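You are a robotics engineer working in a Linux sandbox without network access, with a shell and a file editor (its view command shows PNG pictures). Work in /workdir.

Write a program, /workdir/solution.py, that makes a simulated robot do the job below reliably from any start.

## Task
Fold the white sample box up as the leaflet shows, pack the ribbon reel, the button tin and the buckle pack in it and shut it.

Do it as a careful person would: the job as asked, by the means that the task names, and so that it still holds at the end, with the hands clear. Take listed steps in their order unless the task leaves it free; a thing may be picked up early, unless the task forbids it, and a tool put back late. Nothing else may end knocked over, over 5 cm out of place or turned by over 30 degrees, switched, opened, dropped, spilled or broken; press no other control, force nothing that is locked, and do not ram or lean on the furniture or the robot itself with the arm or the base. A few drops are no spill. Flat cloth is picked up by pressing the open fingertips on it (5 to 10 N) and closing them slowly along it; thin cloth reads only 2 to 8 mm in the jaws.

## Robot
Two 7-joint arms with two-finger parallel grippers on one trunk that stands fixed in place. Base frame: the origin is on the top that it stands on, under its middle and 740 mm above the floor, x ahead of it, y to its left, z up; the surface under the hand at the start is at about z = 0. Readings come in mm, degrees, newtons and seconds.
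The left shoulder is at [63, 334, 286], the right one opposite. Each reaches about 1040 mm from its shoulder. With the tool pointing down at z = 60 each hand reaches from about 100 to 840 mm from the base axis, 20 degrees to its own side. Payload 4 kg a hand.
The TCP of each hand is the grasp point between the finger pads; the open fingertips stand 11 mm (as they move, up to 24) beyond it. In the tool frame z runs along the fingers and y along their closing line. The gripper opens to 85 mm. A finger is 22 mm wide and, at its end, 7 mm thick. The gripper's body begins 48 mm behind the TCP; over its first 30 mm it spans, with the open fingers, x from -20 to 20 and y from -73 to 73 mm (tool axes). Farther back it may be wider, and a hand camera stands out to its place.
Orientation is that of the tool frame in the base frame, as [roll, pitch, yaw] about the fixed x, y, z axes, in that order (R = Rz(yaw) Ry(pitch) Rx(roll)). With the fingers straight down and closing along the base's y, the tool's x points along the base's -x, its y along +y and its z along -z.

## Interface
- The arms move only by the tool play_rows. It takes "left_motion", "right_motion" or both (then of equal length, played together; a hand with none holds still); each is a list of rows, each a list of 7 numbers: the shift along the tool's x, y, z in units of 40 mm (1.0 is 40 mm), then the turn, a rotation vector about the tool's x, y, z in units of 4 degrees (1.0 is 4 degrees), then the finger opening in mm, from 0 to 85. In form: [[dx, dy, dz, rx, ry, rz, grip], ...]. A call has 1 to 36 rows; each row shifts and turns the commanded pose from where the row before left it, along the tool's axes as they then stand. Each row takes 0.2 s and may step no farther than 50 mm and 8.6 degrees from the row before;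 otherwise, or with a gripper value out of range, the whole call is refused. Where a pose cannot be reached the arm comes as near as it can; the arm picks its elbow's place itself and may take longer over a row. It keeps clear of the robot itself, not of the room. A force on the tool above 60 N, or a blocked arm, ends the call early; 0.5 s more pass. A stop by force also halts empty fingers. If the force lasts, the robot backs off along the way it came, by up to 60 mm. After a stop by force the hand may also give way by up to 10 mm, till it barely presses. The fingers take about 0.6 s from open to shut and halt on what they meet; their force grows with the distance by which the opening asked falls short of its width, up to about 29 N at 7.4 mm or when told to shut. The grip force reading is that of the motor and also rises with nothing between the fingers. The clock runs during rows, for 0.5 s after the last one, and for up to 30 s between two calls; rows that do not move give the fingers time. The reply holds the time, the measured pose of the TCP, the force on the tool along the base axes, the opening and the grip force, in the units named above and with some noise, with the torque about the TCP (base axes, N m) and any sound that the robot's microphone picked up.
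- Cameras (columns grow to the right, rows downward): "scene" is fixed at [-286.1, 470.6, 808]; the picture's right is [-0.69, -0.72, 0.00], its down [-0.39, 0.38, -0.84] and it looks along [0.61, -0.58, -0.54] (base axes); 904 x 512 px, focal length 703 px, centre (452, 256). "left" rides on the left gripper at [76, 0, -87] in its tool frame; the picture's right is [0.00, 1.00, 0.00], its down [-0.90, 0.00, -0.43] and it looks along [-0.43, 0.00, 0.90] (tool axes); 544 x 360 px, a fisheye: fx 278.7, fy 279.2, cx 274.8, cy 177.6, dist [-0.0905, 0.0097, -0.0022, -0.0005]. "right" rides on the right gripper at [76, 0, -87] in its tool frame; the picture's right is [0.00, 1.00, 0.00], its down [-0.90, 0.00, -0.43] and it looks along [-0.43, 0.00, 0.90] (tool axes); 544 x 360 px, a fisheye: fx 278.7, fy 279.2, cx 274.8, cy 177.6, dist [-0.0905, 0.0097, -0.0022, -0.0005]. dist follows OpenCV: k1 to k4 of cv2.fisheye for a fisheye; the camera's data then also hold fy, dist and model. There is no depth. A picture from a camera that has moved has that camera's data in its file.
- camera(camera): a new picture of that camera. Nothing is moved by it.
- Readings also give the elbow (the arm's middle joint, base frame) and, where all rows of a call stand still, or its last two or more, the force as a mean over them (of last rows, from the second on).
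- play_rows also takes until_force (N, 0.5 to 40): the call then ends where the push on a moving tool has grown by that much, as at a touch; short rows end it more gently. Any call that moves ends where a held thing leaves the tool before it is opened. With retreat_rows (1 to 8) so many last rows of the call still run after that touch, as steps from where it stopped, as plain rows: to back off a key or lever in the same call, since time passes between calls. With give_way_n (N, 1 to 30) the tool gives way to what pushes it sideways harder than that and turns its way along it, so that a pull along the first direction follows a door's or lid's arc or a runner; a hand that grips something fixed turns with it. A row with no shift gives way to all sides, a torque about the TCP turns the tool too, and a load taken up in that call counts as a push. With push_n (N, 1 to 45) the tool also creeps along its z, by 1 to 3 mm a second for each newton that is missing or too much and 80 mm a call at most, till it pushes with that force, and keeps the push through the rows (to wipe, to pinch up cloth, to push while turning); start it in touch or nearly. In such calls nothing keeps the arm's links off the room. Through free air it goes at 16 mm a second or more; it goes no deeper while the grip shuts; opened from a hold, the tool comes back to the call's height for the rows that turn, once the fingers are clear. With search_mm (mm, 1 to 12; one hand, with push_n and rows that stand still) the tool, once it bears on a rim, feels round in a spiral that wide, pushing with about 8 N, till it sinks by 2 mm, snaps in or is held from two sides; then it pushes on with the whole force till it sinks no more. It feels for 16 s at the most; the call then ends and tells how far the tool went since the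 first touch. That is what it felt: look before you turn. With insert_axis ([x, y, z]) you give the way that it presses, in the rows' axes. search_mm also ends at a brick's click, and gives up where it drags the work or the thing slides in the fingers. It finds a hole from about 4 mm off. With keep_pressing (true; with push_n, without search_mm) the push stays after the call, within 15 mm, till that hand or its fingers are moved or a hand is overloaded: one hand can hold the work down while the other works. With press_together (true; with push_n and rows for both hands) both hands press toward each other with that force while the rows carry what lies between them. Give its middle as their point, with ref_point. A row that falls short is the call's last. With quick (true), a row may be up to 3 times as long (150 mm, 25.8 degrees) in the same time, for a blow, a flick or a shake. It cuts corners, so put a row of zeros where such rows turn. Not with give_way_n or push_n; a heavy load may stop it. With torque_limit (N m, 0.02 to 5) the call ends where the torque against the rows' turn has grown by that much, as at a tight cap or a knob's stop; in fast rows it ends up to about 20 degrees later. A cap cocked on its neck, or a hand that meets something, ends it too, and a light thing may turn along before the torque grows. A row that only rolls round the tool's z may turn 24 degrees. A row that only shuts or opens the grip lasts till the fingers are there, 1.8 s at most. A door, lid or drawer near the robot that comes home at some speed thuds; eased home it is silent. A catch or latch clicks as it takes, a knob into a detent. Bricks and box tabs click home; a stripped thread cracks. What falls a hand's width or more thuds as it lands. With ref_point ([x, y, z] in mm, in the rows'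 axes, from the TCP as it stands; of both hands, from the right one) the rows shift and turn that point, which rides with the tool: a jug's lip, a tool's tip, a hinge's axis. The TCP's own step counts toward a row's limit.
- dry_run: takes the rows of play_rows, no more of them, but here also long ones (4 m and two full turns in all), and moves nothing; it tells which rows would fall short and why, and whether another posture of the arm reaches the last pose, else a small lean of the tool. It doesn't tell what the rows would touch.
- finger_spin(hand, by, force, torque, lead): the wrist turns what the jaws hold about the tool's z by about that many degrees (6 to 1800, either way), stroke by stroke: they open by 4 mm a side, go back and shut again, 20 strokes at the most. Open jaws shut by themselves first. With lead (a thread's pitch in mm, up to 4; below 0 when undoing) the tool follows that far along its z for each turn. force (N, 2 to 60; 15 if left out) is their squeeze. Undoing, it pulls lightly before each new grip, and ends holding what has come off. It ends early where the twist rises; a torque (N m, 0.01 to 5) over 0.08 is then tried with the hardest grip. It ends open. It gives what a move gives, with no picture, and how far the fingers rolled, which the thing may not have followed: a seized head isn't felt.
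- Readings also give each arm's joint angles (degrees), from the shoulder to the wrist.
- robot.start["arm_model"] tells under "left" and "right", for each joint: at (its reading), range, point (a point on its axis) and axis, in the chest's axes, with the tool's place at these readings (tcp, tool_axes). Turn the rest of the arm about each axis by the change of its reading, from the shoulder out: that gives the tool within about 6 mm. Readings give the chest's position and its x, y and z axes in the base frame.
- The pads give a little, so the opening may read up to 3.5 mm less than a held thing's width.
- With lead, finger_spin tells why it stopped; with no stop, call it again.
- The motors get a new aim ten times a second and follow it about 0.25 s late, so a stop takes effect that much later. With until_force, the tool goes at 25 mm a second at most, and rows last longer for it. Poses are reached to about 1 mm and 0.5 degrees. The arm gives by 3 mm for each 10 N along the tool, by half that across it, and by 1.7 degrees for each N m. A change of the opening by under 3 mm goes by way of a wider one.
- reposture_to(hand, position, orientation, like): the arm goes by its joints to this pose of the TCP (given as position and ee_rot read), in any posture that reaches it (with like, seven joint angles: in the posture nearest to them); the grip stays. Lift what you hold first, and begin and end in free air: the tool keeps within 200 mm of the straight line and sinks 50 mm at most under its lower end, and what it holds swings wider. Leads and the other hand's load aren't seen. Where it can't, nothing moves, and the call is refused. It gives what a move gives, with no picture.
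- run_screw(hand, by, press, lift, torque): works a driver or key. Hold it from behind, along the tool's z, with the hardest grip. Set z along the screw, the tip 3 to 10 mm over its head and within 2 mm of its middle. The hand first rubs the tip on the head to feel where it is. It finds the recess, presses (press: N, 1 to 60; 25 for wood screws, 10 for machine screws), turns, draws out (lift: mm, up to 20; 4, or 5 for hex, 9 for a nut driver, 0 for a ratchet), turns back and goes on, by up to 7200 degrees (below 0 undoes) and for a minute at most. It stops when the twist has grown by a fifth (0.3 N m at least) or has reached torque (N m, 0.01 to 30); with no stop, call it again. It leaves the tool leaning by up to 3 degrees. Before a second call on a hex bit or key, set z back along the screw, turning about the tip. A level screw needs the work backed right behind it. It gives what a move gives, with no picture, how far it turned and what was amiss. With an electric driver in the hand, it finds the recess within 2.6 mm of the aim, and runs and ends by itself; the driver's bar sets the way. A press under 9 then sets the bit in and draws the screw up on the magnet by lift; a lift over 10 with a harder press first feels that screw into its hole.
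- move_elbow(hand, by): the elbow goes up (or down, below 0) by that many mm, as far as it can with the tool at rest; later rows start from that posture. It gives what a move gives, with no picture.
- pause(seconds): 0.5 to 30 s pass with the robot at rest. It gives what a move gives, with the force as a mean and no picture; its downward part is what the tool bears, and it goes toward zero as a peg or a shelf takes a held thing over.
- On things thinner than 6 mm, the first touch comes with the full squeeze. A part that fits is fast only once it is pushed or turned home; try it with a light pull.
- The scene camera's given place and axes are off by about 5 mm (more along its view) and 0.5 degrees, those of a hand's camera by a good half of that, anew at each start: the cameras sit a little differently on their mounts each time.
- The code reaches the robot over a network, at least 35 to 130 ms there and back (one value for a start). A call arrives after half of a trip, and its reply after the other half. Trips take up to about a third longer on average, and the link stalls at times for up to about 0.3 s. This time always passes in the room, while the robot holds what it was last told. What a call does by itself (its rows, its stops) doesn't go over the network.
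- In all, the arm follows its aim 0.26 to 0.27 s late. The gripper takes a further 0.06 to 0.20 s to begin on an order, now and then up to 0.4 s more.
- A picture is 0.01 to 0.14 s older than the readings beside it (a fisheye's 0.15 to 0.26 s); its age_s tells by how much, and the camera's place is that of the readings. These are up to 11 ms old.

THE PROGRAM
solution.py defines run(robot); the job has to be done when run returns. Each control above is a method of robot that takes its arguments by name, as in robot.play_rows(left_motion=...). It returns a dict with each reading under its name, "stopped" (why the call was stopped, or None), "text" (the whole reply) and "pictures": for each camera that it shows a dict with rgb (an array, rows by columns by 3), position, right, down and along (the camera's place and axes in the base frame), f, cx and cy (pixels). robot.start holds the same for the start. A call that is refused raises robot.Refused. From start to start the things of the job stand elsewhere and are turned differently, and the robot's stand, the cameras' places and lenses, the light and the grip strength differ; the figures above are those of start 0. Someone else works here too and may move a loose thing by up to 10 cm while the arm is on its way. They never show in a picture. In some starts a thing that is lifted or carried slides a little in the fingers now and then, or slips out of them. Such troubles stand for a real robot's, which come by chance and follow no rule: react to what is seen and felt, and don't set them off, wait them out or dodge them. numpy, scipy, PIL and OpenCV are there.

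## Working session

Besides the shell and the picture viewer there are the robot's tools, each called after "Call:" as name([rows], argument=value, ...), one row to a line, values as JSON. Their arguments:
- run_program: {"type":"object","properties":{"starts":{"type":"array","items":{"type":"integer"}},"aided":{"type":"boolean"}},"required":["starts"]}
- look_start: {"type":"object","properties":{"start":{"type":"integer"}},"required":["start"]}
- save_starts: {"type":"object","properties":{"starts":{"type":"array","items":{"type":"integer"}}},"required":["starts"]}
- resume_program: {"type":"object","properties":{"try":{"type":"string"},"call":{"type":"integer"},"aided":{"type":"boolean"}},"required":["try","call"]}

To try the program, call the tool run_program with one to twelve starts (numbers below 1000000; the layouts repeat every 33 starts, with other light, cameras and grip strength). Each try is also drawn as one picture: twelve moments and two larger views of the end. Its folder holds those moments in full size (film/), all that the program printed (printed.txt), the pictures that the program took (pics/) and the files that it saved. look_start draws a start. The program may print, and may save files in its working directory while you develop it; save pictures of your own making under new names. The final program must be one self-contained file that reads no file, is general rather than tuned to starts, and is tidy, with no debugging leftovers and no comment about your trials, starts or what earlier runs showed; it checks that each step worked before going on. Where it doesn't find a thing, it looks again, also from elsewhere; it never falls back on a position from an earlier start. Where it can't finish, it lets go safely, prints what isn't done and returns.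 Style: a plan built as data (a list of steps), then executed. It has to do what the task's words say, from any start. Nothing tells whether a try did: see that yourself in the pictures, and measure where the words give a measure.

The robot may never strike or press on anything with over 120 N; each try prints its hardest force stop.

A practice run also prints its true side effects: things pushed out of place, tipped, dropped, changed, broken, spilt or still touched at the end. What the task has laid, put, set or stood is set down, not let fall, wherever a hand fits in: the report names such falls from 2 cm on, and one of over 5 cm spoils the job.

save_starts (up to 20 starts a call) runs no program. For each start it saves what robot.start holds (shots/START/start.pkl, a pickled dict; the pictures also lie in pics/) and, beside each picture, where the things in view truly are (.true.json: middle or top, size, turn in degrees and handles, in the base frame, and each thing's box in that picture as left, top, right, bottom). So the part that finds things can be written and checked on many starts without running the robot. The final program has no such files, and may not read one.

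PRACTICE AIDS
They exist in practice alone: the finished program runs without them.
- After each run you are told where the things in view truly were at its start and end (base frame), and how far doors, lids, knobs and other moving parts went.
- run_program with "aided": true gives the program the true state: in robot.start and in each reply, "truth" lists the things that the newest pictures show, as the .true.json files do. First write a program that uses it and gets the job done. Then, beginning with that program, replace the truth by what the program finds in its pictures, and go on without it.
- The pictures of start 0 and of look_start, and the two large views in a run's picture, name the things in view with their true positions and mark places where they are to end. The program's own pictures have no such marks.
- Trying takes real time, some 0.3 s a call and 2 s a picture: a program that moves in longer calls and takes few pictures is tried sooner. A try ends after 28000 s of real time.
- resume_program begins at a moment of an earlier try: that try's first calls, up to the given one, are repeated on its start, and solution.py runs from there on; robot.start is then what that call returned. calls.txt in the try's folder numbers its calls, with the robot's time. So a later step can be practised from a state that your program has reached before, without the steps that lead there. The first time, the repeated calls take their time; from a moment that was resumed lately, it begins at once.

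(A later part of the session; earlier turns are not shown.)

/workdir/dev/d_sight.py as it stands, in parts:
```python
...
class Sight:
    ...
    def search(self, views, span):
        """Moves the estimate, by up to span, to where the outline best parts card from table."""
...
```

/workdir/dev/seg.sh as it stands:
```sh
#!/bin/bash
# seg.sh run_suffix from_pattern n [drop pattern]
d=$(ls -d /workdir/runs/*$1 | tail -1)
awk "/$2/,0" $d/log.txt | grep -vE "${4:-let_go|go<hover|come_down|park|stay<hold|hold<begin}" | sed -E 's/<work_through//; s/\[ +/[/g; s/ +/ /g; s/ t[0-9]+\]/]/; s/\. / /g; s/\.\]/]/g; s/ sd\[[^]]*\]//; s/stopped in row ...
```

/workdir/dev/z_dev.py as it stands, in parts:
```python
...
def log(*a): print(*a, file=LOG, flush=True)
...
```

```bash
cd /workdir; D='let_go|go<hover|come_down|park|stay<hold|hold<begin|reach<|touch<lift|fit@|likeliest \{\}|begin<'; for r in 33 35; do echo "--- $r"; W=150 dev/seg.sh 062_start$r "== lock" 22 "$D"; done; for r in 36 42; do echo "--- $r"; W=150 dev/seg.sh 062_start$r "== lock" 30 "$D"; done
```

```text
--- 33
== lock: front at call 199, box [458.3 -106.2 61.1]
 [205] lock R[-0.8 -74.9 40.9] F[1.1 2.8 3.8] g30 H37 | lfe=90 top=97 inner=51 front=88 rfe=90
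 [206] lock R[-0.5 -82.9 39.4] F[1.2 2.8 0.3] g9 H38 | top=70 inner=110
 [207] close<lock R[-0.5 -82.9 39.4] F[1 2.6 -0.5] g9 H37 | 
 [208] set_gap<lock R[-0.2 -84.9 40.6] F[0 0.8 0 ] g30 H37 | top=76 inner=103
 [209] lock R[-0.1 -85.4 90.7] F[0 -0.2 0.4] g30 H37 | 
 [210] lock R[-0.3 -78.6 88.4] F[0 0.2 -0.1] g0 H36 | 
 [211] touch<lock R[-0.2 -78.2 78.9] F[-1 0.5 -0.1] g0 H37 HEARD click, click touch | top=81 inner=98
 [212] stay<lock R[0.4 -78.5 77.3] F[-5 4.5 18.7] g0 H37 | top=91 inner=88
 [213] lock R[1.1 -78.1 84.9] F[-1.4 -0.2 0.1] g0 H37 | 
 [214] lock R[0.3 -77.9 124.3] F[-0.1 -0.3 0 ] g0 H36 | 
 favours 0.97
== fold: right wing at call 217, box [458 -105.5 61.2]
 [237] lift_edge<fold L[104.1 256 21.1] F[4.6 0.1 1.9] g61 H36 | 
 [238] lift_edge<fold L[103.1 255.7 20.6] F[12.1 1.7 2.5] g63 H37 | 
 [239] lift_edge<fold L[90.8 256.5 49.9] F[12.8 1.8 4.4] g63 H36 | rw=43
 [240] fold L[42.7 255 35.3] F[1.7 -0.3 4.1] g36 H37 | rw=169
 [241] fold L[45.7 255.6 34.5] F[-0.3 -0.4 3.1] g36 H36 | 
 [242] pause<let_set L[45.8 255.6 34.5] F[-0.3 -1 3.5] g36 H37 | 
 [243] let_set<fold L[87.6 257.6 87.3] F[-0.1 -0.3 0.3] g36 H37 | rw=98
 favours 0.97
== fold: flap at call 246, box [457 -104.1 61.2]
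--- 35
== lock: front at call 299, box [262 442.7 184.2]
 likeliest {'front': 50} true {'front': 49}
 [317] lock L[1.4 -76.7 41.4] F[-0.4 2.4 3.5] g31 H36 | rs=90 rfe=90 front=89 top=97 lfe=90 inner=53
 [318] lock L[0.3 -80.3 39.1] F[0.1 6.7 -3.3] g20 H37 | top=88 inner=76
 [319] close<lock L[0.2 -80.7 39.2] F[0.2 6.5 -3.2] g20 H36 | top=86 inner=78 box[264 449 -176]
!! lock: Trouble the inner wall does not go down
 [320] set_gap<release L[0.1 -80.5 40 ] F[0 0.6 1.2] g41 H37 | top=84 inner=65
 [321] release L[1.6 -82.7 111.3] F[-0.8 -0.1 0.3] g41 H37 | rfe=87 front=51 top=54 lfe=87 inner=40
== lock: front at call 328, box [262.9 442.5 183.9]
 likeliest {'front': 41} true {'front': 49}
 [347] lock L[0.4 -72.7 50 ] F[0.8 -0.8 -0.9] g33 H28 STOP row 10 (left hand): the held thing left the tool | rfe=90 front=90 top=82 lfe=90 inner=57
 [348] lock L[-0.4 -73.5 46.2] F[-0.9 -1.7 2.1] g32 H27 | top=84
 [349] lock L[-1 -80.5 40.3] F[-1.3 3.9 -0.3] g19 H27 | inner=81
 [350] close<lock L[-1 -80.7 40.4] F[-2.2 3.9 -1 ] g19 H26 | 
!! lock: Trouble the inner wall does not go down
 [351] set_gap<release L[-0.9 -80.4 41 ] F[0 0.5 1 ] g40 H27 | front=88 top=80 inner=69
 [352] release L[-0.7 -82.4 110.4] F[0.6 0.8 0.1] g40 H27 | rfe=87 front=51 top=54 lfe=87 inner=45
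 likeliest {'front': 50} true {'front': 50}
== lock: front at call 359, box [268.2 445.2 183 ]
 [374] lock L[0.9 -72.3 47 ] F[0.1 -1.2 -1.8] g33 H37 STOP row 10 (left hand): the held thing left the tool | rfe=90 front=89 top=79 lfe=90 inner=63
 [375] lock L[0.2 -73.2 46.8] F[0.1 -0.5 1.1] g32 H36 | 
 [376] lock L[-1.1 -81.4 39.7] F[-2.4 4.1 -1.4] g16 H37 | top=76 inner=94
--- 36
== lock: front at call 207, box [275.9 289.9 -29.4]
 [213] lock R[0.1 -75.2 53.3] F[-0.1 -0.8 -1.5] g32 H38 touch | inner=32 top=97 front=90 lfe=90 rfe=90
!! lock: Trouble the inner wall does not go down
 [214] set_gap<release R[0.1 -73.4 55.6] F[0.1 -0.6 1.2] g52 H38 | inner=22 top=89
 [215] release R[0.7 -74.7 109.1] F[0 0.6 -1 ] g52 H38 | inner=14 top=52 front=52 lfe=88 rfe=87
 likeliest {'front': 41} true {'front': 52}
== lock: front at call 222, box [275.7 290.2 -29.5]
 likeliest {'front': 50} true {'front': 51}
 [237] lock R[-0.7 -70.1 73.4] F[-0.4 -1.9 -1.9] g43 H38 touch | inner=10 top=35 front=88 lfe=90 rfe=90
!! lock: Trouble the inner wall does not go down
 [238] set_gap<release R[-0.1 -70.1 74 ] F[0 -1.7 0.1] g63 H39 | top=42 front=76
 [239] release R[0.5 -69.2 109.8] F[-1.1 -0.7 0.3] g63 H38 | inner=12 top=47 front=55 lfe=88 rfe=87
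== lock: front at call 246, box [275.9 290.6 -29.5]
 [260] lock R[0.6 -73.9 41.6] F[0.3 1.9 4.1] g30 H38 | inner=49 top=98 front=90 lfe=90 rfe=90
 [261] lock R[0.7 -78.4 40.6] F[-1.4 10.1 -0.8] g20 H39 | inner=73 top=90 front=89
 [262] close<lock R[0.7 -78.8 40.7] F[-0.6 9.9 -1.7] g20 H37 | inner=76 top=88
!! lock: Trouble the inner wall does not go down
 [263] set_gap<release R[0.7 -78.4 41.9] F[0 0.2 2 ] g41 H37 | inner=61 top=86
 [264] release R[0.2 -83.4 107.2] F[0.2 -0.6 0.2] g41 H37 | inner=38 top=54 front=51 lfe=87 rfe=87
== lock: front at call 271, box [276.2 290 -29.5]
 [285] lock R[0.1 -72.9 45.6] F[-0.1 0.3 2.1] g32 H38 | inner=57 top=88 front=88 lfe=90 rfe=90
 [286] lock R[0.1 -80.6 41.1] F[-1.8 5.1 -3.3] g16 H37 | inner=92 top=77
 [287] close<lock R[0.1 -80.8 41.1] F[-1 5.4 -1.9] g16 H38 | inner=95
!! lock: Trouble the inner wall does not go down
 [288] set_gap<release R[0.4 -80.3 42 ] F[0.1 1.5 0.8] g36 H38 | inner=80 top=73
 [289] release R[0.4 -81.9 109.5] F[-0.2 0.5 0.5] g36 H38 | inner=49 top=54 front=52 lfe=87 rfe=87
== lock: front at call 296, box [275.8 290.5 -29.5]
 [311] lock R[-0.5 -71.1 59.6] F[-0.1 -2.6 -1.4] g33 H37 touch | inner=61 top=66 front=90 lfe=90 rfe=90
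!! lock: Trouble the inner wall does not go down
 [312] release R[-1 -69.7 111.4] F[0.6 0.7 0.3] g32 H37 | inner=49 top=54 front=52 lfe=87 rfe=87
--- 42
== lock: front at call 219, box [262.7 -480.1 16.9]
 [225] lock R[-0.4 -76.3 41.1] F[-0.8 2.1 4.3] g31 H37 | ls=90 lfe=90 front=89 top=97 inner=51 rfe=90
 [226] lock R[-0.5 -80.3 40.3] F[0.4 5.6 0.9] g18 H35 | top=82 inner=84
 [227] close<lock R[-0.6 -81.1 40.3] F[0.6 4.5 -0.5] g17 H35 | top=78 inner=90
!! lock: Trouble the inner wall does not go down
 [228] set_gap<release R[-0.9 -83.3 42 ] F[-0.2 2.1 0.5] g37 H36 | inner=79
 [229] release R[0.2 -84.7 110.4] F[-0.1 0.4 -0.6] g37 H36 | lfe=87 front=51 top=53 inner=44 rfe=87
 likeliest {'front': 60} true {'front': 50}
== lock: front at call 236, box [260.4 -473.8 16.8]
 likeliest {'front': 50} true {'front': 50}
 likeliest {'front': 41} true {'front': 49}
 [255] lock R[-0.8 -76.8 47.2] F[0.7 -4.2 4.4] g33 H28 | lfe=90 front=90 top=78 inner=62 rfe=90
 [256] lock R[-0.4 -84.7 41.7] F[-0.6 -9.3 -0.1] g18 H28 | inner=88
 [257] close<lock R[-0.4 -84.7 41.7] F[-0.3 -9 0.3] g18 H27 | 
!! lock: Trouble the inner wall does not go down
 [258] set_gap<release R[-0.8 -85.3 41.9] F[-0.3 0.5 0.9] g38 H28 | front=87 top=76 inner=76
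 [259] release R[-0.1 -81.6 109.6] F[-0 0.5 -0.2] g38 H27 | lfe=87 front=52 top=54 inner=49 rfe=87
 likeliest {'front': 50} true {'front': 51}
== lock: front at call 266, box [262.3 -475.6 17 ]
 likeliest {'front': 41} true {'front': 50}
 [284] lock R[0.1 -77.4 59.2] F[1.1 -8.8 -2.2] g34 H28 touch | lfe=90 front=90 top=66 inner=61 rfe=90
!! lock: Trouble the inner wall does not go down
 [285] set_gap<release R[0.1 -78.7 59.3] F[-0.1 -1.4 -0.5] g55 H28 | front=77 top=54 inner=49
 [286] release R[0.5 -73 110.8] F[-0.1 -0.1 0.2] g55 H28 | lfe=87 front=52 top=52 rfe=87
 likeliest {'front': 60} true {'front': 51}
== lock: front at call 293, box [263.4 -480.2 17.1]
 likeliest {'front': 50} true {'front': 51}
 likeliest {'front': 41} true {'front': 50}
 search moved [-1.5 -10 -0.2]
 [312] lock R[-1 -85.3 77.8] F[-0.9 -1.1 3.7] g50 H28 touch | front=49 top=69 inner=52 rs=90
```

```bash
cd /workdir; cat dev/d_sight.py
```

```text
# ---------------------------------------------------------------- seeing

CAMERAS = HANDS + ("scene",)


class View:
    """A picture as planes of lightness and colour; what the robot itself hides is NaN in them."""

    def __init__(self, camera, data, balls):
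        self.camera = camera
        self.position = vec(*data["position"])
        self.axes = np.array([data[key] for key in ("right", "down", "along")])
        self.focal, self.centre = vec(data["f"], data.get("fy", data["f"])), vec(data["cx"], data["cy"])
        self.lens = data.get("dist")
        rgb = data["rgb"].astype(np.float32)
        red, green, blue = np.log(cv2.GaussianBlur(rgb, (0, 0), 1.2) + 4).transpose(2, 0, 1)
        self.light = np.log(cv2.GaussianBlur(rgb, (0, 0), 0.6).mean(2) + 4)
        self.green, self.warm, self.red = green - 0.58 * red - 0.42 * blue, red - blue, red - green
        self.plain = (np.maximum(red, green) < np.log(246)) & (self.light > np.log(60)) & (self.warm < 0.48)
        self.rays = self.cast_rays()
        self.hidden = self.covered(balls)
        self.light[self.hidden] = np.nan

    def bent(self, angle):
        """How far from the middle, in focal lengths, a ray at this angle to the axis lands."""
        if self.lens is None:
            return np.tan(np.minimum(angle, 1.4))
        return angle * np.polyval([*self.lens[::-1], 1], np.minimum(angle, 1.3) ** 2)

    def cast_rays(self):
        """The directions of every third pixel."""
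        height, width = self.light.shape
        flat = (np.mgrid[1:height:3, 1:width:3][::-1].transpose(1, 2, 0) - self.centre) / self.focal
        angles = np.linspace(0, 1.3, 200)
        angle = np.interp(np.linalg.norm(flat, axis=2), self.bent(angles), angles)[..., None]
        return np.dstack([np.sin(angle) * unit(flat + 1e-9), np.cos(angle)]) @ self.axes

    def in_full(self, mask):
        return cv2.resize(mask.astype(np.uint8), self.light.shape[::-1], interpolation=cv2.INTER_NEAREST) > 0

    def covered(self, balls):
        to = balls[:, :3] - self.position
        grazing = (to ** 2).sum(1) - balls[:, 3] ** 2
        apart = grazing > 45 ** 2
        return self.in_full((self.rays @ to[apart].T > np.sqrt(grazing[apart])).any(2) | (self.rays @ self.axes[2] < cos(59)))

    def bare_table(self, room):
        """The pixels that would show the table if the box were not there."""
        heights = np.arange(0, min(self.position[2], 280), 35)
        points = self.position + np.multiply.outer(heights - self.position[2], self.rays / np.minimum(self.rays[..., 2:], -1e-3))
        return self.in_full((room.on_table(points[0]) > 8) & (room.look_up(room.space, points) > 15).all(0)) & ~self.hidden

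    def project(self, points, error=np.zeros(6)):
        """Pixels of points; error is the shift and turn of the camera on its mount."""
        q = ((points - self.position) @ self.axes.T - error[:3]) @ turn(error[3:])
        off_axis = np.hypot(q[..., :1], q[..., 1:2]) + 1e-9
        return self.centre + self.focal * q[..., :2] / off_axis * self.bent(np.arctan2(off_axis, q[..., 2:]))

    @staticmethod
    def read(plane, pixels):
        return cv2.remap(plane, pixels.astype(np.float32), None, cv2.INTER_LINEAR, borderValue=np.nan)


def mean_seen(values):
    return np.nansum(values, 0) / np.maximum(np.isfinite(values).sum(0), 1)


def level_grid(middle, cells, step, z=0.0):
    """Points (x, y, 3) of a level square with so many cells each way from its middle."""
    grid = np.mgrid[-cells:cells + 1, -cells:cells + 1, :1][..., 0].transpose(1, 2, 0) * float(step)
    return grid + vec(middle[0], middle[1], z)


def match(evidence, points, weights, middle, span, yaws, step):
    """The pose within span of middle at which the weighted points gather the most evidence, and how much."""
    cells, rim = int(span / step), int(np.hypot(points[:, 0], points[:, 1]).max() / step) + 1
    scores = np.zeros((len(yaws), 2 * cells + 1, 2 * cells + 1))
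    for z in np.unique(points[:, 2]):
        layer = evidence(level_grid(middle, cells + rim, step, z)).astype(np.float32)
        here = points[:, 2] == z
        for score, yaw in zip(scores, yaws):
            kernel = np.zeros((2 * rim + 1, 2 * rim + 1), np.float32)
            np.add.at(kernel, tuple(np.round(points[here] @ spin(yaw).T / step).astype(int).T[:2] + rim), weights[here])
            score += cv2.matchTemplate(layer, kernel, cv2.TM_CCORR)
    k, i, j = np.unravel_index(scores.argmax(), scores.shape)
    return vec(middle[0] + (i - cells) * step, middle[1] + (j - cells) * step, yaws[k]), scores.max()


def pattern(outlines, band, step, z=0.0, depth=None):
    """Points in a flat shape (to some depth) that weigh 1 in all, and points round it that weigh -1."""
    grid = level_grid((0, 0), int((max(abs(o).max() for o in outlines) + band) / step) + 1, step, z)
    filled = ndimage.binary_closing(np.any([inside(o, grid) for o in outlines], 0))
    core = filled & (ndimage.distance_transform_edt(filled) * step <= (depth or np.inf))
    ring = ~filled & (ndimage.distance_transform_edt(~filled) * step <= band)
    return grid[core | ring], (core / core.sum() - ring / ring.sum())[core | ring]


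THINGS = {"ribbon reel": disc(52), "button tin": disc(50), "buckle pack": oblong(42, 75)}
COLOURED = {"ribbon reel": [disc(43)], "button tin": [disc(50)],
            "buckle pack": [oblong(42, 20) + vec(0, y) for y in (-27.5, 27.5)]}
CREASES = [name for name in PANELS if name != "floor"]


def card_rim(step=7):
    """For each panel, points along its edge as cut and the direction out of the panel at each."""
    rims = {}
    for name, (*_, outline) in PANELS.items():
        corners = np.c_[outline, np.full(len(outline), CARD / 2)]
        points, outward = [], []
        for a, b in zip(corners, np.roll(corners, -1, 0)):
            run = along(a, b, step)[1:-1]
            normal = np.cross(unit(b - a), Z)
            points += [*run]
            outward += [normal * np.sign(normal @ (a - corners.mean(0)))] * len(run)
        rims[name] = np.array(points), np.array(outward)
    tabs = rims["inner"][0]
    tabs[(tabs[:, 1] == INNER_END) & (abs(abs(tabs[:, 0]) - 53) < 18), 1] -= 2.8
    return rims


RIMS = card_rim()


class Sight:
    """Finds things in pictures.  It keeps an estimate, with its spread, of the box's pose, of the angles
    of its creases and of how each camera sits on its mount."""

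    def __init__(self):
        self.state = np.zeros(3 + len(CREASES) + 6 * len(CAMERAS))
        self.spread = np.diag(np.r_[np.full(3 + len(CREASES), 0.2), [1.6, 1.6, 3.6, 0.2, 0.2, 0.25] * 2, 6, 6, 10, 0.6, 0.6, 0.6] ** 2)
        self.table_green, self.room = {}, None

    @property
    def box(self):
        return self.state[:3].copy()

    @property
    def angles(self):
        return dict(zip(CREASES, self.state[3:]))

    @staticmethod
    def mount(camera):
        return 3 + len(CREASES) + 6 * CAMERAS.index(camera) + np.arange(6)

    def expect(self, index, value, doubt):
        self.state[index] = value
        self.spread[index, :] = self.spread[:, index] = 0
        self.spread[index, index] = np.square(doubt)

    def expect_box(self, pose, doubt):
        self.expect([0, 1, 2], pose, vec(doubt, doubt, doubt / 3))

    def expect_angle(self, name, angle, doubt):
        self.expect(3 + CREASES.index(name), angle, doubt)

    def learn_table_colour(self, views):
        """For each camera: the table is the greenest of the large, dull areas."""
        for camera in CAMERAS:
            green = np.concatenate([v.green[v.plain & ~v.hidden] for v in views if v.camera == camera])
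            counts, edges = np.histogram(green, 200, (-0.1, 0.1))
            counts = ndimage.gaussian_filter1d(counts.astype(float), 2)
            peaks = np.flatnonzero((counts == ndimage.maximum_filter1d(counts, 9)) & (counts > 0.2 * counts.max()))
            self.table_green[camera] = edges[peaks[-1]]

    def plane(self, view, kind):
        """How much each pixel looks like a kind of thing."""
        tint = view.green - self.table_green[view.camera]
        table = view.plain & (abs(tint) < 0.014) & ~view.hidden
        usual = np.median(view.light[table]) if table.sum() > 2000 else 5.0
        table &= view.light < usual + 0.27
        if kind == "table":
            value = table
        elif kind == "card":
            value = 1.0 * (~table & (view.light > usual + 0.05) & (view.warm < 0.42)) - table
        elif kind == "covered table":
            value = np.where(view.light > usual + 0.3, 1, np.clip((-0.011 - tint) / 0.005, -1, 1))
            value *= view.bare_table(self.room) & (view.light > usual - 1)
        elif kind == "board":
            value = np.clip((usual - view.light) / 0.3, -0.5, 1) + np.clip(tint / 0.025, -1, 1)
            value[(abs(tint) > 0.07) | (view.warm > 0.48)] = 1
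        elif kind == "ribbon reel":
            value = (view.red > 0.5) & (tint < -0.25) & (view.warm - view.red < 0.25)
        elif kind == "button tin":
            value = ndimage.binary_fill_holes((tint > 0.075) & (view.red < 0.03) & (abs(view.warm - 0.18) < 0.22))
        else:
            value = (view.warm < -0.1) & (tint < -0.03)
        return np.where(view.hidden, np.nan, value).astype(np.float32)

    def pixels(self, view, points):
        return view.project(points, self.state[self.mount(view.camera)])

    def silhouette(self, view, angles=()):
        """Where the box should be in a view, with some of its creases at other angles."""
        mask = np.zeros(view.light.shape, np.uint8)
        for name, (R, t) in panel_frames({**self.angles, **dict(angles)}).items():
            border = self.pixels(view, place(self.box, BORDERS[name] @ R.T + t))
            cv2.fillPoly(mask, [np.round(border * 8).astype(np.int32)], 1, shift=3)
        return mask

    def evidence(self, views, kind, at_box=None):
        """A function that tells how much points of the room look like a kind of thing in these views;
        at_box is what the box's own pixels are to count as."""
        planes = [self.plane(view, kind) for view in views]
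        for view, plane in zip(views, planes if at_box is not None else []):
            plane[cv2.dilate(self.silhouette(view), np.ones((7, 7), np.uint8)) > view.hidden] = at_box
        return lambda points: mean_seen(np.array([v.read(plane, self.pixels(v, points)) for v, plane in zip(views, planes)]))

    def find_table(self, views):
        """The table's pose, with y toward either long edge."""
        evidence = self.evidence(views, "table")
        pose, _ = match(evidence, *pattern([TABLE], 80, 16), (0, 0), 800, np.arange(0, 180, 2.0), 16)
        return match(evidence, *pattern([TABLE], 24, 6, depth=24), pose, 42, pose[2] + np.arange(-3, 3.1, 0.5), 6)

    def find_leaflet(self, views, table):
        """The pose of the middle of the leaflet's lower edge, with y the way that it leans."""
        points, weights = pattern([oblong(LEAFLET_W, 264)], 33, 11)
        height = np.round((points[:, 1] + 132) / 33) / 9
        points = points[:, :1] * X + (height + 1 / 18)[:, None] * LEAFLET_TOP
        points[:, 2] = np.maximum(points[:, 2], 0)
        evidence = self.evidence(views, "card", -1)
        yaws = table[2] + np.r_[np.arange(-48, 49, 6), np.arange(132, 229, 6)]
        pose, _ = match(evidence, points, weights, table, 500, yaws, 12)
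        return match(evidence, points, weights, pose, 25, pose[2] + np.arange(-6, 6.1, 1.5), 5)

    def find_blank(self, views, table):
        outlines = [panel[3] for panel in PANELS.values()]
        evidence = self.evidence(views, "card")
        pose, _ = match(evidence, *pattern(outlines, 24, 8, depth=40), table, 600, np.arange(0, 360, 4.0), 8)
        return match(evidence, *pattern(outlines, 12, 3, depth=12), pose, 24, pose[2] + np.arange(-4, 4.1), 3)

    def find_thing(self, views, name, middle, span, base):
        """The pose of a trimming that rests at the height base."""
        evidence, top, round_ = self.evidence(views, name), base + THING_HEIGHT, len(THINGS[name]) > 4
        yaws = [0.0] if round_ else np.arange(0, 180, 12.0)
        pose, _ = match(evidence, *pattern(COLOURED[name], 20, 4, top), middle, span, yaws, 4)
        yaws = [0.0] if round_ else pose[2] + np.arange(-14, 15, 2)
        return match(evidence, *pattern(COLOURED[name], 8, 1, top - 6), pose, 14, yaws, 1)

    def find_board(self, views, middle):
        return match(self.evidence(views, "board"), *pattern([BOARD], 12, 3, BOARD_HEIGHT, 18), middle, 120,
                     np.arange(0, 180, 2.0), 3)

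    def find_clutter(self, views, table, leaflet, board):
        """Points of the table that it is covered at, by other things than the box, the leaflet and the board."""
        grid = place(table, level_grid((0, 0), 125, 6))
        covered = self.evidence(views, "table")(grid) < 0.08
        known = (cKDTree(place(self.box, card_points({}))).query(grid)[0] < 20) | (oblong_distance(BOARD, unplace(board, grid)) < 15)
        known |= oblong_distance(oblong(LEAFLET_W, LEAFLET_HEEL[1]), unplace(leaflet, grid) - LEAFLET_HEEL / 2) < 30
        known |= np.min([segment_distance(grid, a, b) - r for a, b, r in POLE + FEET], 0) < 15
        covered &= ~known & (oblong_distance(TABLE, unplace(table, grid)) < 0)
        return grid[ndimage.binary_opening(covered, np.ones((7, 7)))]

    def outline(self, view):
        """Where the box's outline should run in a view: a function of the state that gives its points in
        the box frame, and the direction out of the box at each, in the picture."""
        eye = unplace(self.box, view.position)
        faces, ends, owners = [], [], []
        for name, (R, t) in panel_frames(self.angles).items():
            rim, outward = RIMS[name]
            sight = rim - (eye - t) @ R
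            face = rim - CARD / 2 * np.sign(sight[:, 2] * (sight * outward).sum(1))[:, None] * Z
            faces.append(face)
            ends.append(np.array([face, face + np.cross(outward, Z), face + outward]) @ R.T + t)
            owners += [name] * len(rim)
        at, ahead, out = self.pixels(view, place(self.box, np.concatenate(ends, 1)))
        normal = unit((ahead - at)[:, ::-1] * vec(1, -1) + 1e-9)
        normal *= np.sign((normal * (out - at)).sum(1))[:, None]
        beside = view.read(np.float32(self.silhouette(view)), at[:, None] + vec(-5, -3, 3.5, 6)[:, None] * normal[:, None])
        which = (beside[:, :2] > 0.5).all(1) & (beside[:, 2:] < 0.5).all(1)
        faces, owners = np.vstack(faces)[which], np.array(owners)[which]

        def points(state):
            return np.vstack([faces[owners == name] @ R.T + t for name, (R, t) in panel_frames(dict(zip(CREASES, state[3:]))).items()])
        return points, normal[which]

    def search(self, views, span):
        """Moves the estimate, by up to span, to where the outline best parts card from table."""
        planes = [self.plane(view, "covered table") for view in views]
        for step in (span / 12, span / 40):
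            offsets = np.mgrid[-12:13, -12:13, -6:7].reshape(3, -1).T * vec(step, step, step / 3)
            poses, score = self.box + offsets, np.zeros(len(offsets))
            for view, plane in zip(views, planes):
                points, normal = self.outline(view)
                if len(normal):
                    at = self.pixels(view, place_each(poses, points(self.state)[::3]))
                    across = (2 + 0.6 * step) * normal[::3]
                    score += np.nansum(view.read(plane, at - across) - view.read(plane, at + across), 1)
            self.expect_box(poses[score.argmax()], 1.5 * step)

    def favours(self, views, angles, rather_than):
        """From -1 to 1: how much better one set of angles than another explains the views."""
        votes = []
        for view in views:
            sign = self.silhouette(view, angles).astype(int) - self.silhouette(view, rather_than)
            clear = cv2.erode(np.uint8(sign != 0), np.ones((5, 5), np.uint8)) > view.hidden
            votes.append((sign * self.plane(view, "covered table"))[clear])
        votes = np.concatenate(votes)
        return votes.sum() / (np.count_nonzero(votes) + 200)

    def likeliest(self, views, candidates):
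        """Of some sets of the creases' angles, the one that best parts card from table; or none, if none is
        clearly better than the estimate."""
        planes = [np.nan_to_num(self.plane(view, "covered table")) for view in views] if candidates else []

        def score(angles):
            return sum(np.vdot(self.silhouette(view, angles), plane) for view, plane in zip(views, planes)) + 100 * (not angles)
        return max([{}, *candidates], key=score)

    def edges(self, view, reach):
        """Measures across the outline for the edge of the card.  Gives the offsets found, how they change
        with the state, and how many places were in view."""
        points, normal = self.outline(view)
        if not len(normal):
            return np.zeros(0), np.zeros((0, len(self.state))), 0

        def pixels(state):
            return view.project(place(state[:3], points(state)), state[self.mount(view.camera)])
        at = pixels(self.state)
        steps = np.arange(-reach - 2, reach + 2.1, 0.5)
        lines = np.exp(view.read(view.light, at[:, None] + steps[:, None] * normal[:, None]))
        seen = np.isfinite(lines).all(1)
        lines = np.nan_to_num(lines, nan=1.0)
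        fall = (lines[:, :-4] - lines[:, 4:]) / lines.max(1, keepdims=True)
        best = (fall * (1 - 0.5 * (steps[2:-2] / (reach + 1)) ** 2))[:, 2:-2].argmax(1) + 2
        near = best[:, None] + np.arange(-2, 3)
        peak = np.take_along_axis(fall, near, 1)
        _, slope, curve = np.polynomial.polynomial.polyfit(np.linspace(-1, 1, 5), peak.T, 2)
        summit = -slope / np.minimum(2 * curve, -1e-6)
        offset = steps[2:-2][best] + summit
        good = seen & (peak[:, 2] > 0.05) & (abs(summit) < 0.8) & (lines.min(1) > 55)
        slopes = np.zeros((len(at), len(self.state)))
        for i in np.r_[:3 + len(CREASES), self.mount(view.camera)]:
            slopes[:, i] = ((pixels(self.state + 0.1 * np.eye(len(self.state))[i]) - at) * normal).sum(1) / 0.1
        return offset[good], slopes[good], seen.sum()

    def fit(self, views):
        """Improves the estimate by the box's outline in these views.  Gives the share of the outline that
        agrees with it, and how many places of it were in view."""
        before, belief = self.state.copy(), np.linalg.inv(self.spread)
        for reach, scale in ((10, 4.0), (6, 2.0), (4, 1.0), (3, 0.7)):
            offsets, slopes, counts = zip(*[self.edges(view, reach) for view in views])
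            offsets, slopes, change = np.concatenate(offsets), np.vstack(slopes), np.zeros(len(before))
            for _ in range(6):
                misfit = offsets - slopes @ change
                weighted = slopes.T / (1 + (misfit / scale) ** 2) ** 2 / (2.5 * scale) ** 2
                knowledge = belief + weighted @ slopes
                change = np.linalg.solve(knowledge, weighted @ offsets + belief @ (before - self.state))
            self.state += change
        self.spread = np.linalg.inv(knowledge)
        return (abs(misfit) < 1.5).sum() / max(sum(counts), 1), sum(counts)
```

```bash
cd /workdir; D='let_go|go<hover|come_down|park|stay<hold|hold<begin|reach<|touch<lift|fit@|likeliest|begin<'; W=170 dev/seg.sh 062_start33 "== pack" 75 "$D"
```

```text
== pack: ribbon reel at call 345, box [457.8 -108.6 59.8]
 find ribbon reel@349 [791 -619 0] score 0.87 true [793.0, -621.0, 19.0] yaw 44.0 tilt 0
 [350] pick_up<pack R[-275.1 -543.3 103.2] F[-0.4 0.2 0.1] g76 | 
 [354] pick_up<pack R[-273.6 -541.3 33 ] F[-0.3 -0.2 0.5] g76 | 
 [355] close<pick_up R[-273.7 -541.3 33.4] F[-0.1 0.2 -0 ] g52 | 
 [356] pick_up<pack R[-273.1 -541.2 108 ] F[0.1 -1 -0.2] g52 | 
 find ribbon reel@362 [571.7 -225.2 0 ] score 0.76 true [573.0, -226.0, 10.0] yaw 88.0 tilt 0
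!! pack: Trouble the ribbon reel slipped from the fingers
 [363] release L[99.7 112.2 300.3] F[0.2 0.2 0 ] g0 | 
 [364] release R[-43.8 -179.7 389.9] F[0.3 0.1 -0.1] g0 | 
== pack: ribbon reel at call 369, box [456.4 -108.6 59.6]
 find ribbon reel@371 [570.7 -224.2 0 ] score 0.85 true [573.0, -226.0, 10.0] yaw 88.0 tilt 0
 [372] pick_up<pack R[-41.5 -156.7 91.8] F[-0.2 -0 -0.1] g76 | 
 [374] pick_up<pack R[-41.6 -156.8 26.6] F[-0.4 0.7 -0.2] g76 touch | 
!! pack: Trouble the fingers don't get round the ribbon reel
 [375] release L[100.4 109.2 390.4] F[0.1 -0.1 0.2] g0 | 
 [376] release R[-43 -157.1 107.8] F[-0.7 0.4 0.1] g76 | 
== pack: ribbon reel at call 381, box [456.2 -108.4 59.6]
 find ribbon reel@383 [576.7 -214.2 0 ] score 0.00 true [593.0, -296.0, 10.0] yaw 89.0 tilt 0
 find ribbon reel@388 [591.7 -296.2 0 ] score 0.82 true [593.0, -296.0, 10.0] yaw 89.0 tilt 0
!! pack: Moved 
 [389] release L[181.6 23.3 390.6] F[-0.1 -0.1 0.1] g0 | 
 [390] release R[-98.4 -14.2 388.8] F[0.1 0.1 0 ] g76 | 
== pack: ribbon reel at call 395, box [456 -108.5 59.6]
 find ribbon reel@397 [589.7 -294.2 0 ] score 0.87 true [593.0, -296.0, 10.0] yaw 89.0 tilt 0
 [398] pick_up<pack R[-92.5 -208.4 91.6] F[1.3 0.9 0.1] g76 | 
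 [402] pick_up<pack R[-92.3 -208.9 22.4] F[-0.6 -0.5 0.2] g76 | 
 [403] close<pick_up R[-92.3 -209 22.6] F[0.2 -0.1 0.2] g52 | 
 [404] pick_up<pack R[-90.9 -210.2 97.6] F[0.3 0.2 -0.1] g52 | 
 [409] pack R[-44.1 -9.1 97.1] F[0.4 0.8 -0.5] g52 | 
 [411] touch<pack R[-44.3 -9.8 25.6] F[0.1 0.5 -0.6] g52 touch | 
 [412] set_gap<pack R[-43.6 -9 25.5] F[0.1 -0.3 0.2] g63 | 
 [413] pack R[-44.4 -8.9 115.6] F[0.2 -0.1 -0.1] g63 | 
 find ribbon reel@414 [441.5 -148.8 0 ] score 0.84 true [444.0, -148.0, 13.0] yaw 148.0 tilt 0
== pack: button tin at call 414, box [456 -108.3 59.5]
 find button tin@416 [732 -557 0] score 0.77 true [735.0, -559.0, 18.0] yaw 44.0 tilt 0
 [417] pick_up<pack R[-246.4 -463.8 104.3] F[0.4 0.3 -1.3] g75 | 
 [421] pick_up<pack R[-246.6 -463 34.5] F[-0.2 0.3 -0.3] g75 | 
 [422] close<pick_up R[-246.4 -463.2 34.5] F[-0 -0.3 0.5] g50 | 
 [423] pick_up<pack R[-246.1 -461.4 108.9] F[0.2 -1.1 -0.8] g50 | 
 [428] pack R[41 -9.7 100.7] F[-0.1 0.1 -0.1] g50 | 
 [430] touch<pack R[41 -8.7 28.4] F[-0.9 0 0.7] g50 touch | 
 [431] set_gap<pack R[41.1 -8.8 28.4] F[-0 0.1 0.2] g60 | 
 [432] pack R[41.1 -8.3 118 ] F[0.2 -0.2 0.3] g60 | 
 find button tin@433 [486.1 -71.9 0 ] score 0.95 true [488.0, -72.0, 12.0] yaw 133.0 tilt 0
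== pack: buckle pack at call 433, box [456.1 -108.3 59.6]
 find buckle pack@435 [668 -490 44] score 0.81 true [667.0, -488.0, 18.0] yaw 44.0 tilt 0
 [436] pick_up<pack R[-221.7 -376.6 102.7] F[-0.6 -0.1 -0.7] g66 | 
 [440] pick_up<pack R[-221.9 -375.2 32.2] F[1 0.7 -0.8] g66 | 
 [441] close<pick_up R[-221.8 -374.9 32.8] F[-0.3 -0.2 0.4] g42 | 
 [442] pick_up<pack R[-221.2 -375.4 107.7] F[0.1 0.3 -0.2] g42 | 
 find buckle pack@448 [661 -491.7 44 ] score 0.70 true [668.0, -488.0, 18.0] yaw 44.0 tilt 0
 find buckle pack@448 [666 -488.7 44 ] score 0.71 true [668.0, -488.0, 18.0] yaw 44.0 tilt 0
!! pack: Trouble the buckle pack slipped from the fingers
 [449] release L[87.3 30.5 300.3] F[-0.1 0 0.3] g0 | 
 [450] release R[-158.8 -166.7 300.9] F[-0.3 0.2 -0.2] g0 | 
== pack: buckle pack at call 455, box [456.2 -108.6 59.5]
 find buckle pack@457 [668 -489.7 44 ] score 0.80 true [668.0, -488.0, 18.0] yaw 44.0 tilt 0
 [458] pick_up<pack R[-221.1 -375.4 103.2] F[0.5 0.6 0 ] g67 | 
 [460] pick_up<pack R[-221.6 -375.8 31.9] F[-1.2 0.1 0.5] g67 | 
 [461] close<pick_up R[-221.6 -375.7 33.2] F[-0.2 0.2 -0 ] g42 | 
 [462] pick_up<pack R[-222.5 -375.1 107.5] F[0.3 0.4 0.1] g42 | 
 [468] pack R[-0.7 40.1 100.5] F[-0.2 0.9 -0.6] g42 | 
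 [470] touch<pack R[0.5 39.3 27.5] F[-0.3 -0.9 0.9] g42 touch | 
 [471] set_gap<pack R[0.4 39.3 27.4] F[-0.2 0 0.1] g52 | 
 [472] pack R[0.5 39.7 117.1] F[-0 0.2 -0.1] g52 | 
 find buckle pack@473 [420.4 -87.3 150 ] score 0.85 true [423.0, -87.0, 12.0] yaw -30.0 tilt 0
== shut: lid at call 473, box [456 -108.5 59.6]
 [489] shut L[-45.5 68.9 105.9] F[-0.1 2 3.1] g0 H19 | rbe=90 lid=48 back=90 lbe=90
 [492] shut R[34.5 -169.5 116.6] F[-0.5 0.1 -0.6] g0 | 
 [493] shut L[-43.9 59.2 90.9] F[0.2 1.2 3.2] g0 | lid=69
 [494] shut R[35.6 -91.1 90.1] F[0.4 -2.1 0.5] g0 | flap=105
 [495] shut L[-45.5 56.8 90.5] F[0.9 2.7 4.8] g0 | 
 [496] shut L[-45.7 55.8 87 ] F[-0.2 1.6 7.3] g0 | lid=74 flap=107
 [497] shut L[-45.7 56 84.2] F[-0.8 3.5 11.9] g0 | lid=78 flap=109
```

```bash
cd /workdir; grep -n "BALLS" runs/062_start*/log.txt | cut -c1-260 | head; grep -n -B6 -A3 "not to be seen" runs/062_start35/log.txt | cut -c1-200
```

```text
runs/062_start35/log.txt:34:  [40 t64] lift_edge<fold L[109.6 -42.2  32.1] F[12.4 -2.8 -0.9] g64 H38 TEXT (row 2: the arm would meet the other arm; short by 12.0 mm and 0.0 degrees) BALLS 20 ((23), (28)) elbow off [119, 218] | rs=12 box[180. 101. -11.]
runs/062_start35/log.txt:35:  [41 t65] fold<work_through L[109.5 -42.2  32.1] F[12.  -3.  -0.7] g64 H38 TEXT (row 1: the arm would meet the other arm; short by 34.0 mm and 0.0 degrees) BALLS 19 ((23), (28)) elbow off [119, 218] | 
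runs/062_start35/log.txt:36:  [42 t69] fold<work_through L[ 70.1 -39.   35.5] F[-0.3  0.   0.4] g36 H37 TEXT (row 2: the arm would meet the other arm; short by 31.0 mm and 3.0 degrees) BALLS 20 ((22), (28)) elbow off [451, 218] | rs=0
runs/062_start35/log.txt:38:  [44 t74] let_set<fold L[ 70.3 -38.9  35.4] F[-0.2  0.1 -0.6] g36 H37 TEXT (row 1: the arm would meet the other arm; short by 25.0 mm and 2.0 degrees) BALLS 20 ((22), (28)) elbow off [451, 218] | 
runs/062_start35/log.txt:41:  [48 t76] release<work_through L[ 70.3 -38.9  35.4] F[ 0.9 -0.3  0.3] g36 H38 TEXT (row 1: the arm would meet the other arm; short by 38.0 mm and 0.0 degrees) BALLS 20 ((22), (28)) elbow off [451, 218] | 
435-  [494 t672] stay<hold R[ 54.6 220.8  28.5] F[-0.3  8.8 26. ] g0 H39 | 
436-  [495 t672] hold<begin R[ 54.5 221.4  28.2] F[ 1.3 -0.1 33. ] g0 H33 | 
437-  [496 t678] go<hover L[-118.5  256.6  136.3] F[-0.4 -0.1 -0.1] g60 H38 | 
438-  fit@499 share 0.48 n380 moved[-0.1  0.2 -0. ] sd[0.6 0.4 0.2] ERR[1.  1.6 0. ] flap:83/75
439-  search moved [-1.  -2.  -0.2]
440-  fit@499 share 0.49 n382 moved[0.8 2.2 0.2] sd[0.6 0.4 0.2] ERR[1.  1.5 0. ] flap:83/75
441:!! fold: Trouble the box is not to be seen as it should be
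442-  [500 t680] release<work_through L[-118.7  256.3  136.5] F[-0.2  0.1 -0.3] g60 H36 | 
443-  [501 t681] let_go<release R[ 53.1 226.6  46.6] F[ 0.2 -0.4  0.6] g0 | 
444-  [502 t682] let_go<release R[ 73.5 221.2  69.3] F[-0.4  0.7  1.1] g0 | 
```

```bash
cd /workdir; cat > tmp/sh.py <<'E'
import re,sys,glob,numpy as np
rows=[]
for f in [g for a in sys.argv[1:] for g in glob.glob(f'runs/{a}_start*/log.txt')]:
    for l in open(f):
        m=re.search(r'fit@(\d+) share ([\d.]+) n(\d+).*ERR\[([^\]]*)\]',l)
        if m:
            e=[float(x) for x in m[4].split()]
            rows.append((float(m[2]),int(m[3]),np.hypot(e[0],e[1]),abs(e[2]),f.split('/')[1],m[1]))
s=np.array([r[0] for r in rows]);e=np.array([r[2] for r in rows])
for lo,hi in ((0,.2),(.2,.3),(.3,.4),(.4,.5),(.5,.6),(.6,.7),(.7,.8),(.8,1.1)):
    k=(s>=lo)&(s<hi)
    if k.any(): print(lo,hi,k.sum(),'err pct50/90/max',np.percentile(e[k],[50,90,100]).round(1))
print([r for r in rows if r[0]<.55 or r[2]>4.5][:25])
E
python3 tmp/sh.py 059 060 061 062 | sed 's/np.float64//g'; cat dev/ed.py; cat dev/states.py
```

```text
0 0.2 90 err pct50/90/max [274.4 419.  431.8]
0.2 0.3 23 err pct50/90/max [77.2 78.3 78.7]
0.4 0.5 14 err pct50/90/max [ 4.1 10.3 13.7]
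0.5 0.6 40 err pct50/90/max [ 1.4  6.8 11.8]
0.6 0.7 98 err pct50/90/max [1.3 2.  4.8]
0.7 0.8 146 err pct50/90/max [1.3 2.2 4.2]
0.8 1.1 107 err pct50/90/max [1.  2.  3.6]
[(0.2, 588, (20.38062805705457), 6.3, '059_start35', '641'), (0.46, 568, (11.200892821556682), 0.4, '059_start35', '641'), (0.26, 677, (16.20524606416083), 4.8, '059_start35', '646'), (0.53, 648, (11.827087553578014), 0.1, '059_start35', '646'), (0.55, 468, (11.765202930676546), 0.1, '059_start35', '650'), (0.43, 538, (13.682105101189656), 0.8, '059_start35', '659'), (0.52, 466, (0.894427190999916), 0.5, '059_start36', '208'), (0.28, 382, (48.130032204435516), 1.0, '059_start36', '233'), (0.04, 594, (276.56292231606176), 13.1, '059_start36', '240'), (0.05, 569, (319.2455168048566), 19.9, '059_start36', '240'), (0.04, 761, (274.13553217341234), 9.6, '059_start36', '248'), (0.19, 660, (79.14101338749713), 3.2, '059_start36', '248'), (0.03, 744, (275.28372636245683), 12.6, '059_start36', '253'), (0.18, 685, (76.6077019626617), 2.5, '059_start36', '253'), (0.01, 538, (279.290619248123), 10.4, '059_start36', '258'), (0.2, 628, (77.53915140108253), 0.7, '059_start36', '258'), (0.03, 600, (275.5477454090307), 11.8, '059_start36', '265'), (0.22, 584, (77.1083004611047), 1.3, '059_start36', '265'), (0.04, 765, (274.0337387987107), 10.9, '059_start36', '271'), (0.19, 639, (78.08738694565211), 1.4, '059_start36', '271'), (0.02, 558, (280.0161423918271), 10.3, '059_start36', '276'), (0.21, 656, (63.45589019153383), 3.6, '059_start36', '276'), (0.04, 645, (274.36495767499173), 10.5, '059_start36', '283'), (0.24, 470, (76.7205969736941), 2.3, '059_start36', '283'), (0.03, 635, (274.1547920427436), 9.6, '059_start36', '288')]
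def sub(path, old, new, count=1):
    path = "/workdir/dev/" + path
    s = open(path).read()
    assert s.count(old) >= 1, (path, old)
    if count == 1: assert s.count(old) == 1, (path, old, s.count(old))
    open(path, "w").write(s.replace(old, new))
def between(path, start, end, new):
    path = "/workdir/dev/" + path
    s = open(path).read()
    a = s.index(start); b = s.index(end, a) if end else len(s)
    open(path, "w").write(s[:a] + new + s[b:])
import sys, glob, base64
S, extra = {}, ""
for a in sys.argv[1:]:
    if a.endswith(".py"): extra += open(a).read()
    elif "@" in a:
        suf, c = a.split("@"); d = sorted(glob.glob(f"/workdir/runs/*{suf}"))[-1]
        t = [float(l.split()[1]) for l in open(d + "/calls.txt") if l.split()[0] == c][0]
        S[t] = base64.b64encode(open(f"{d}/state{int(c):04d}.pkl", "rb").read()).decode()
print("STATE =", repr(S)); print(extra)
```

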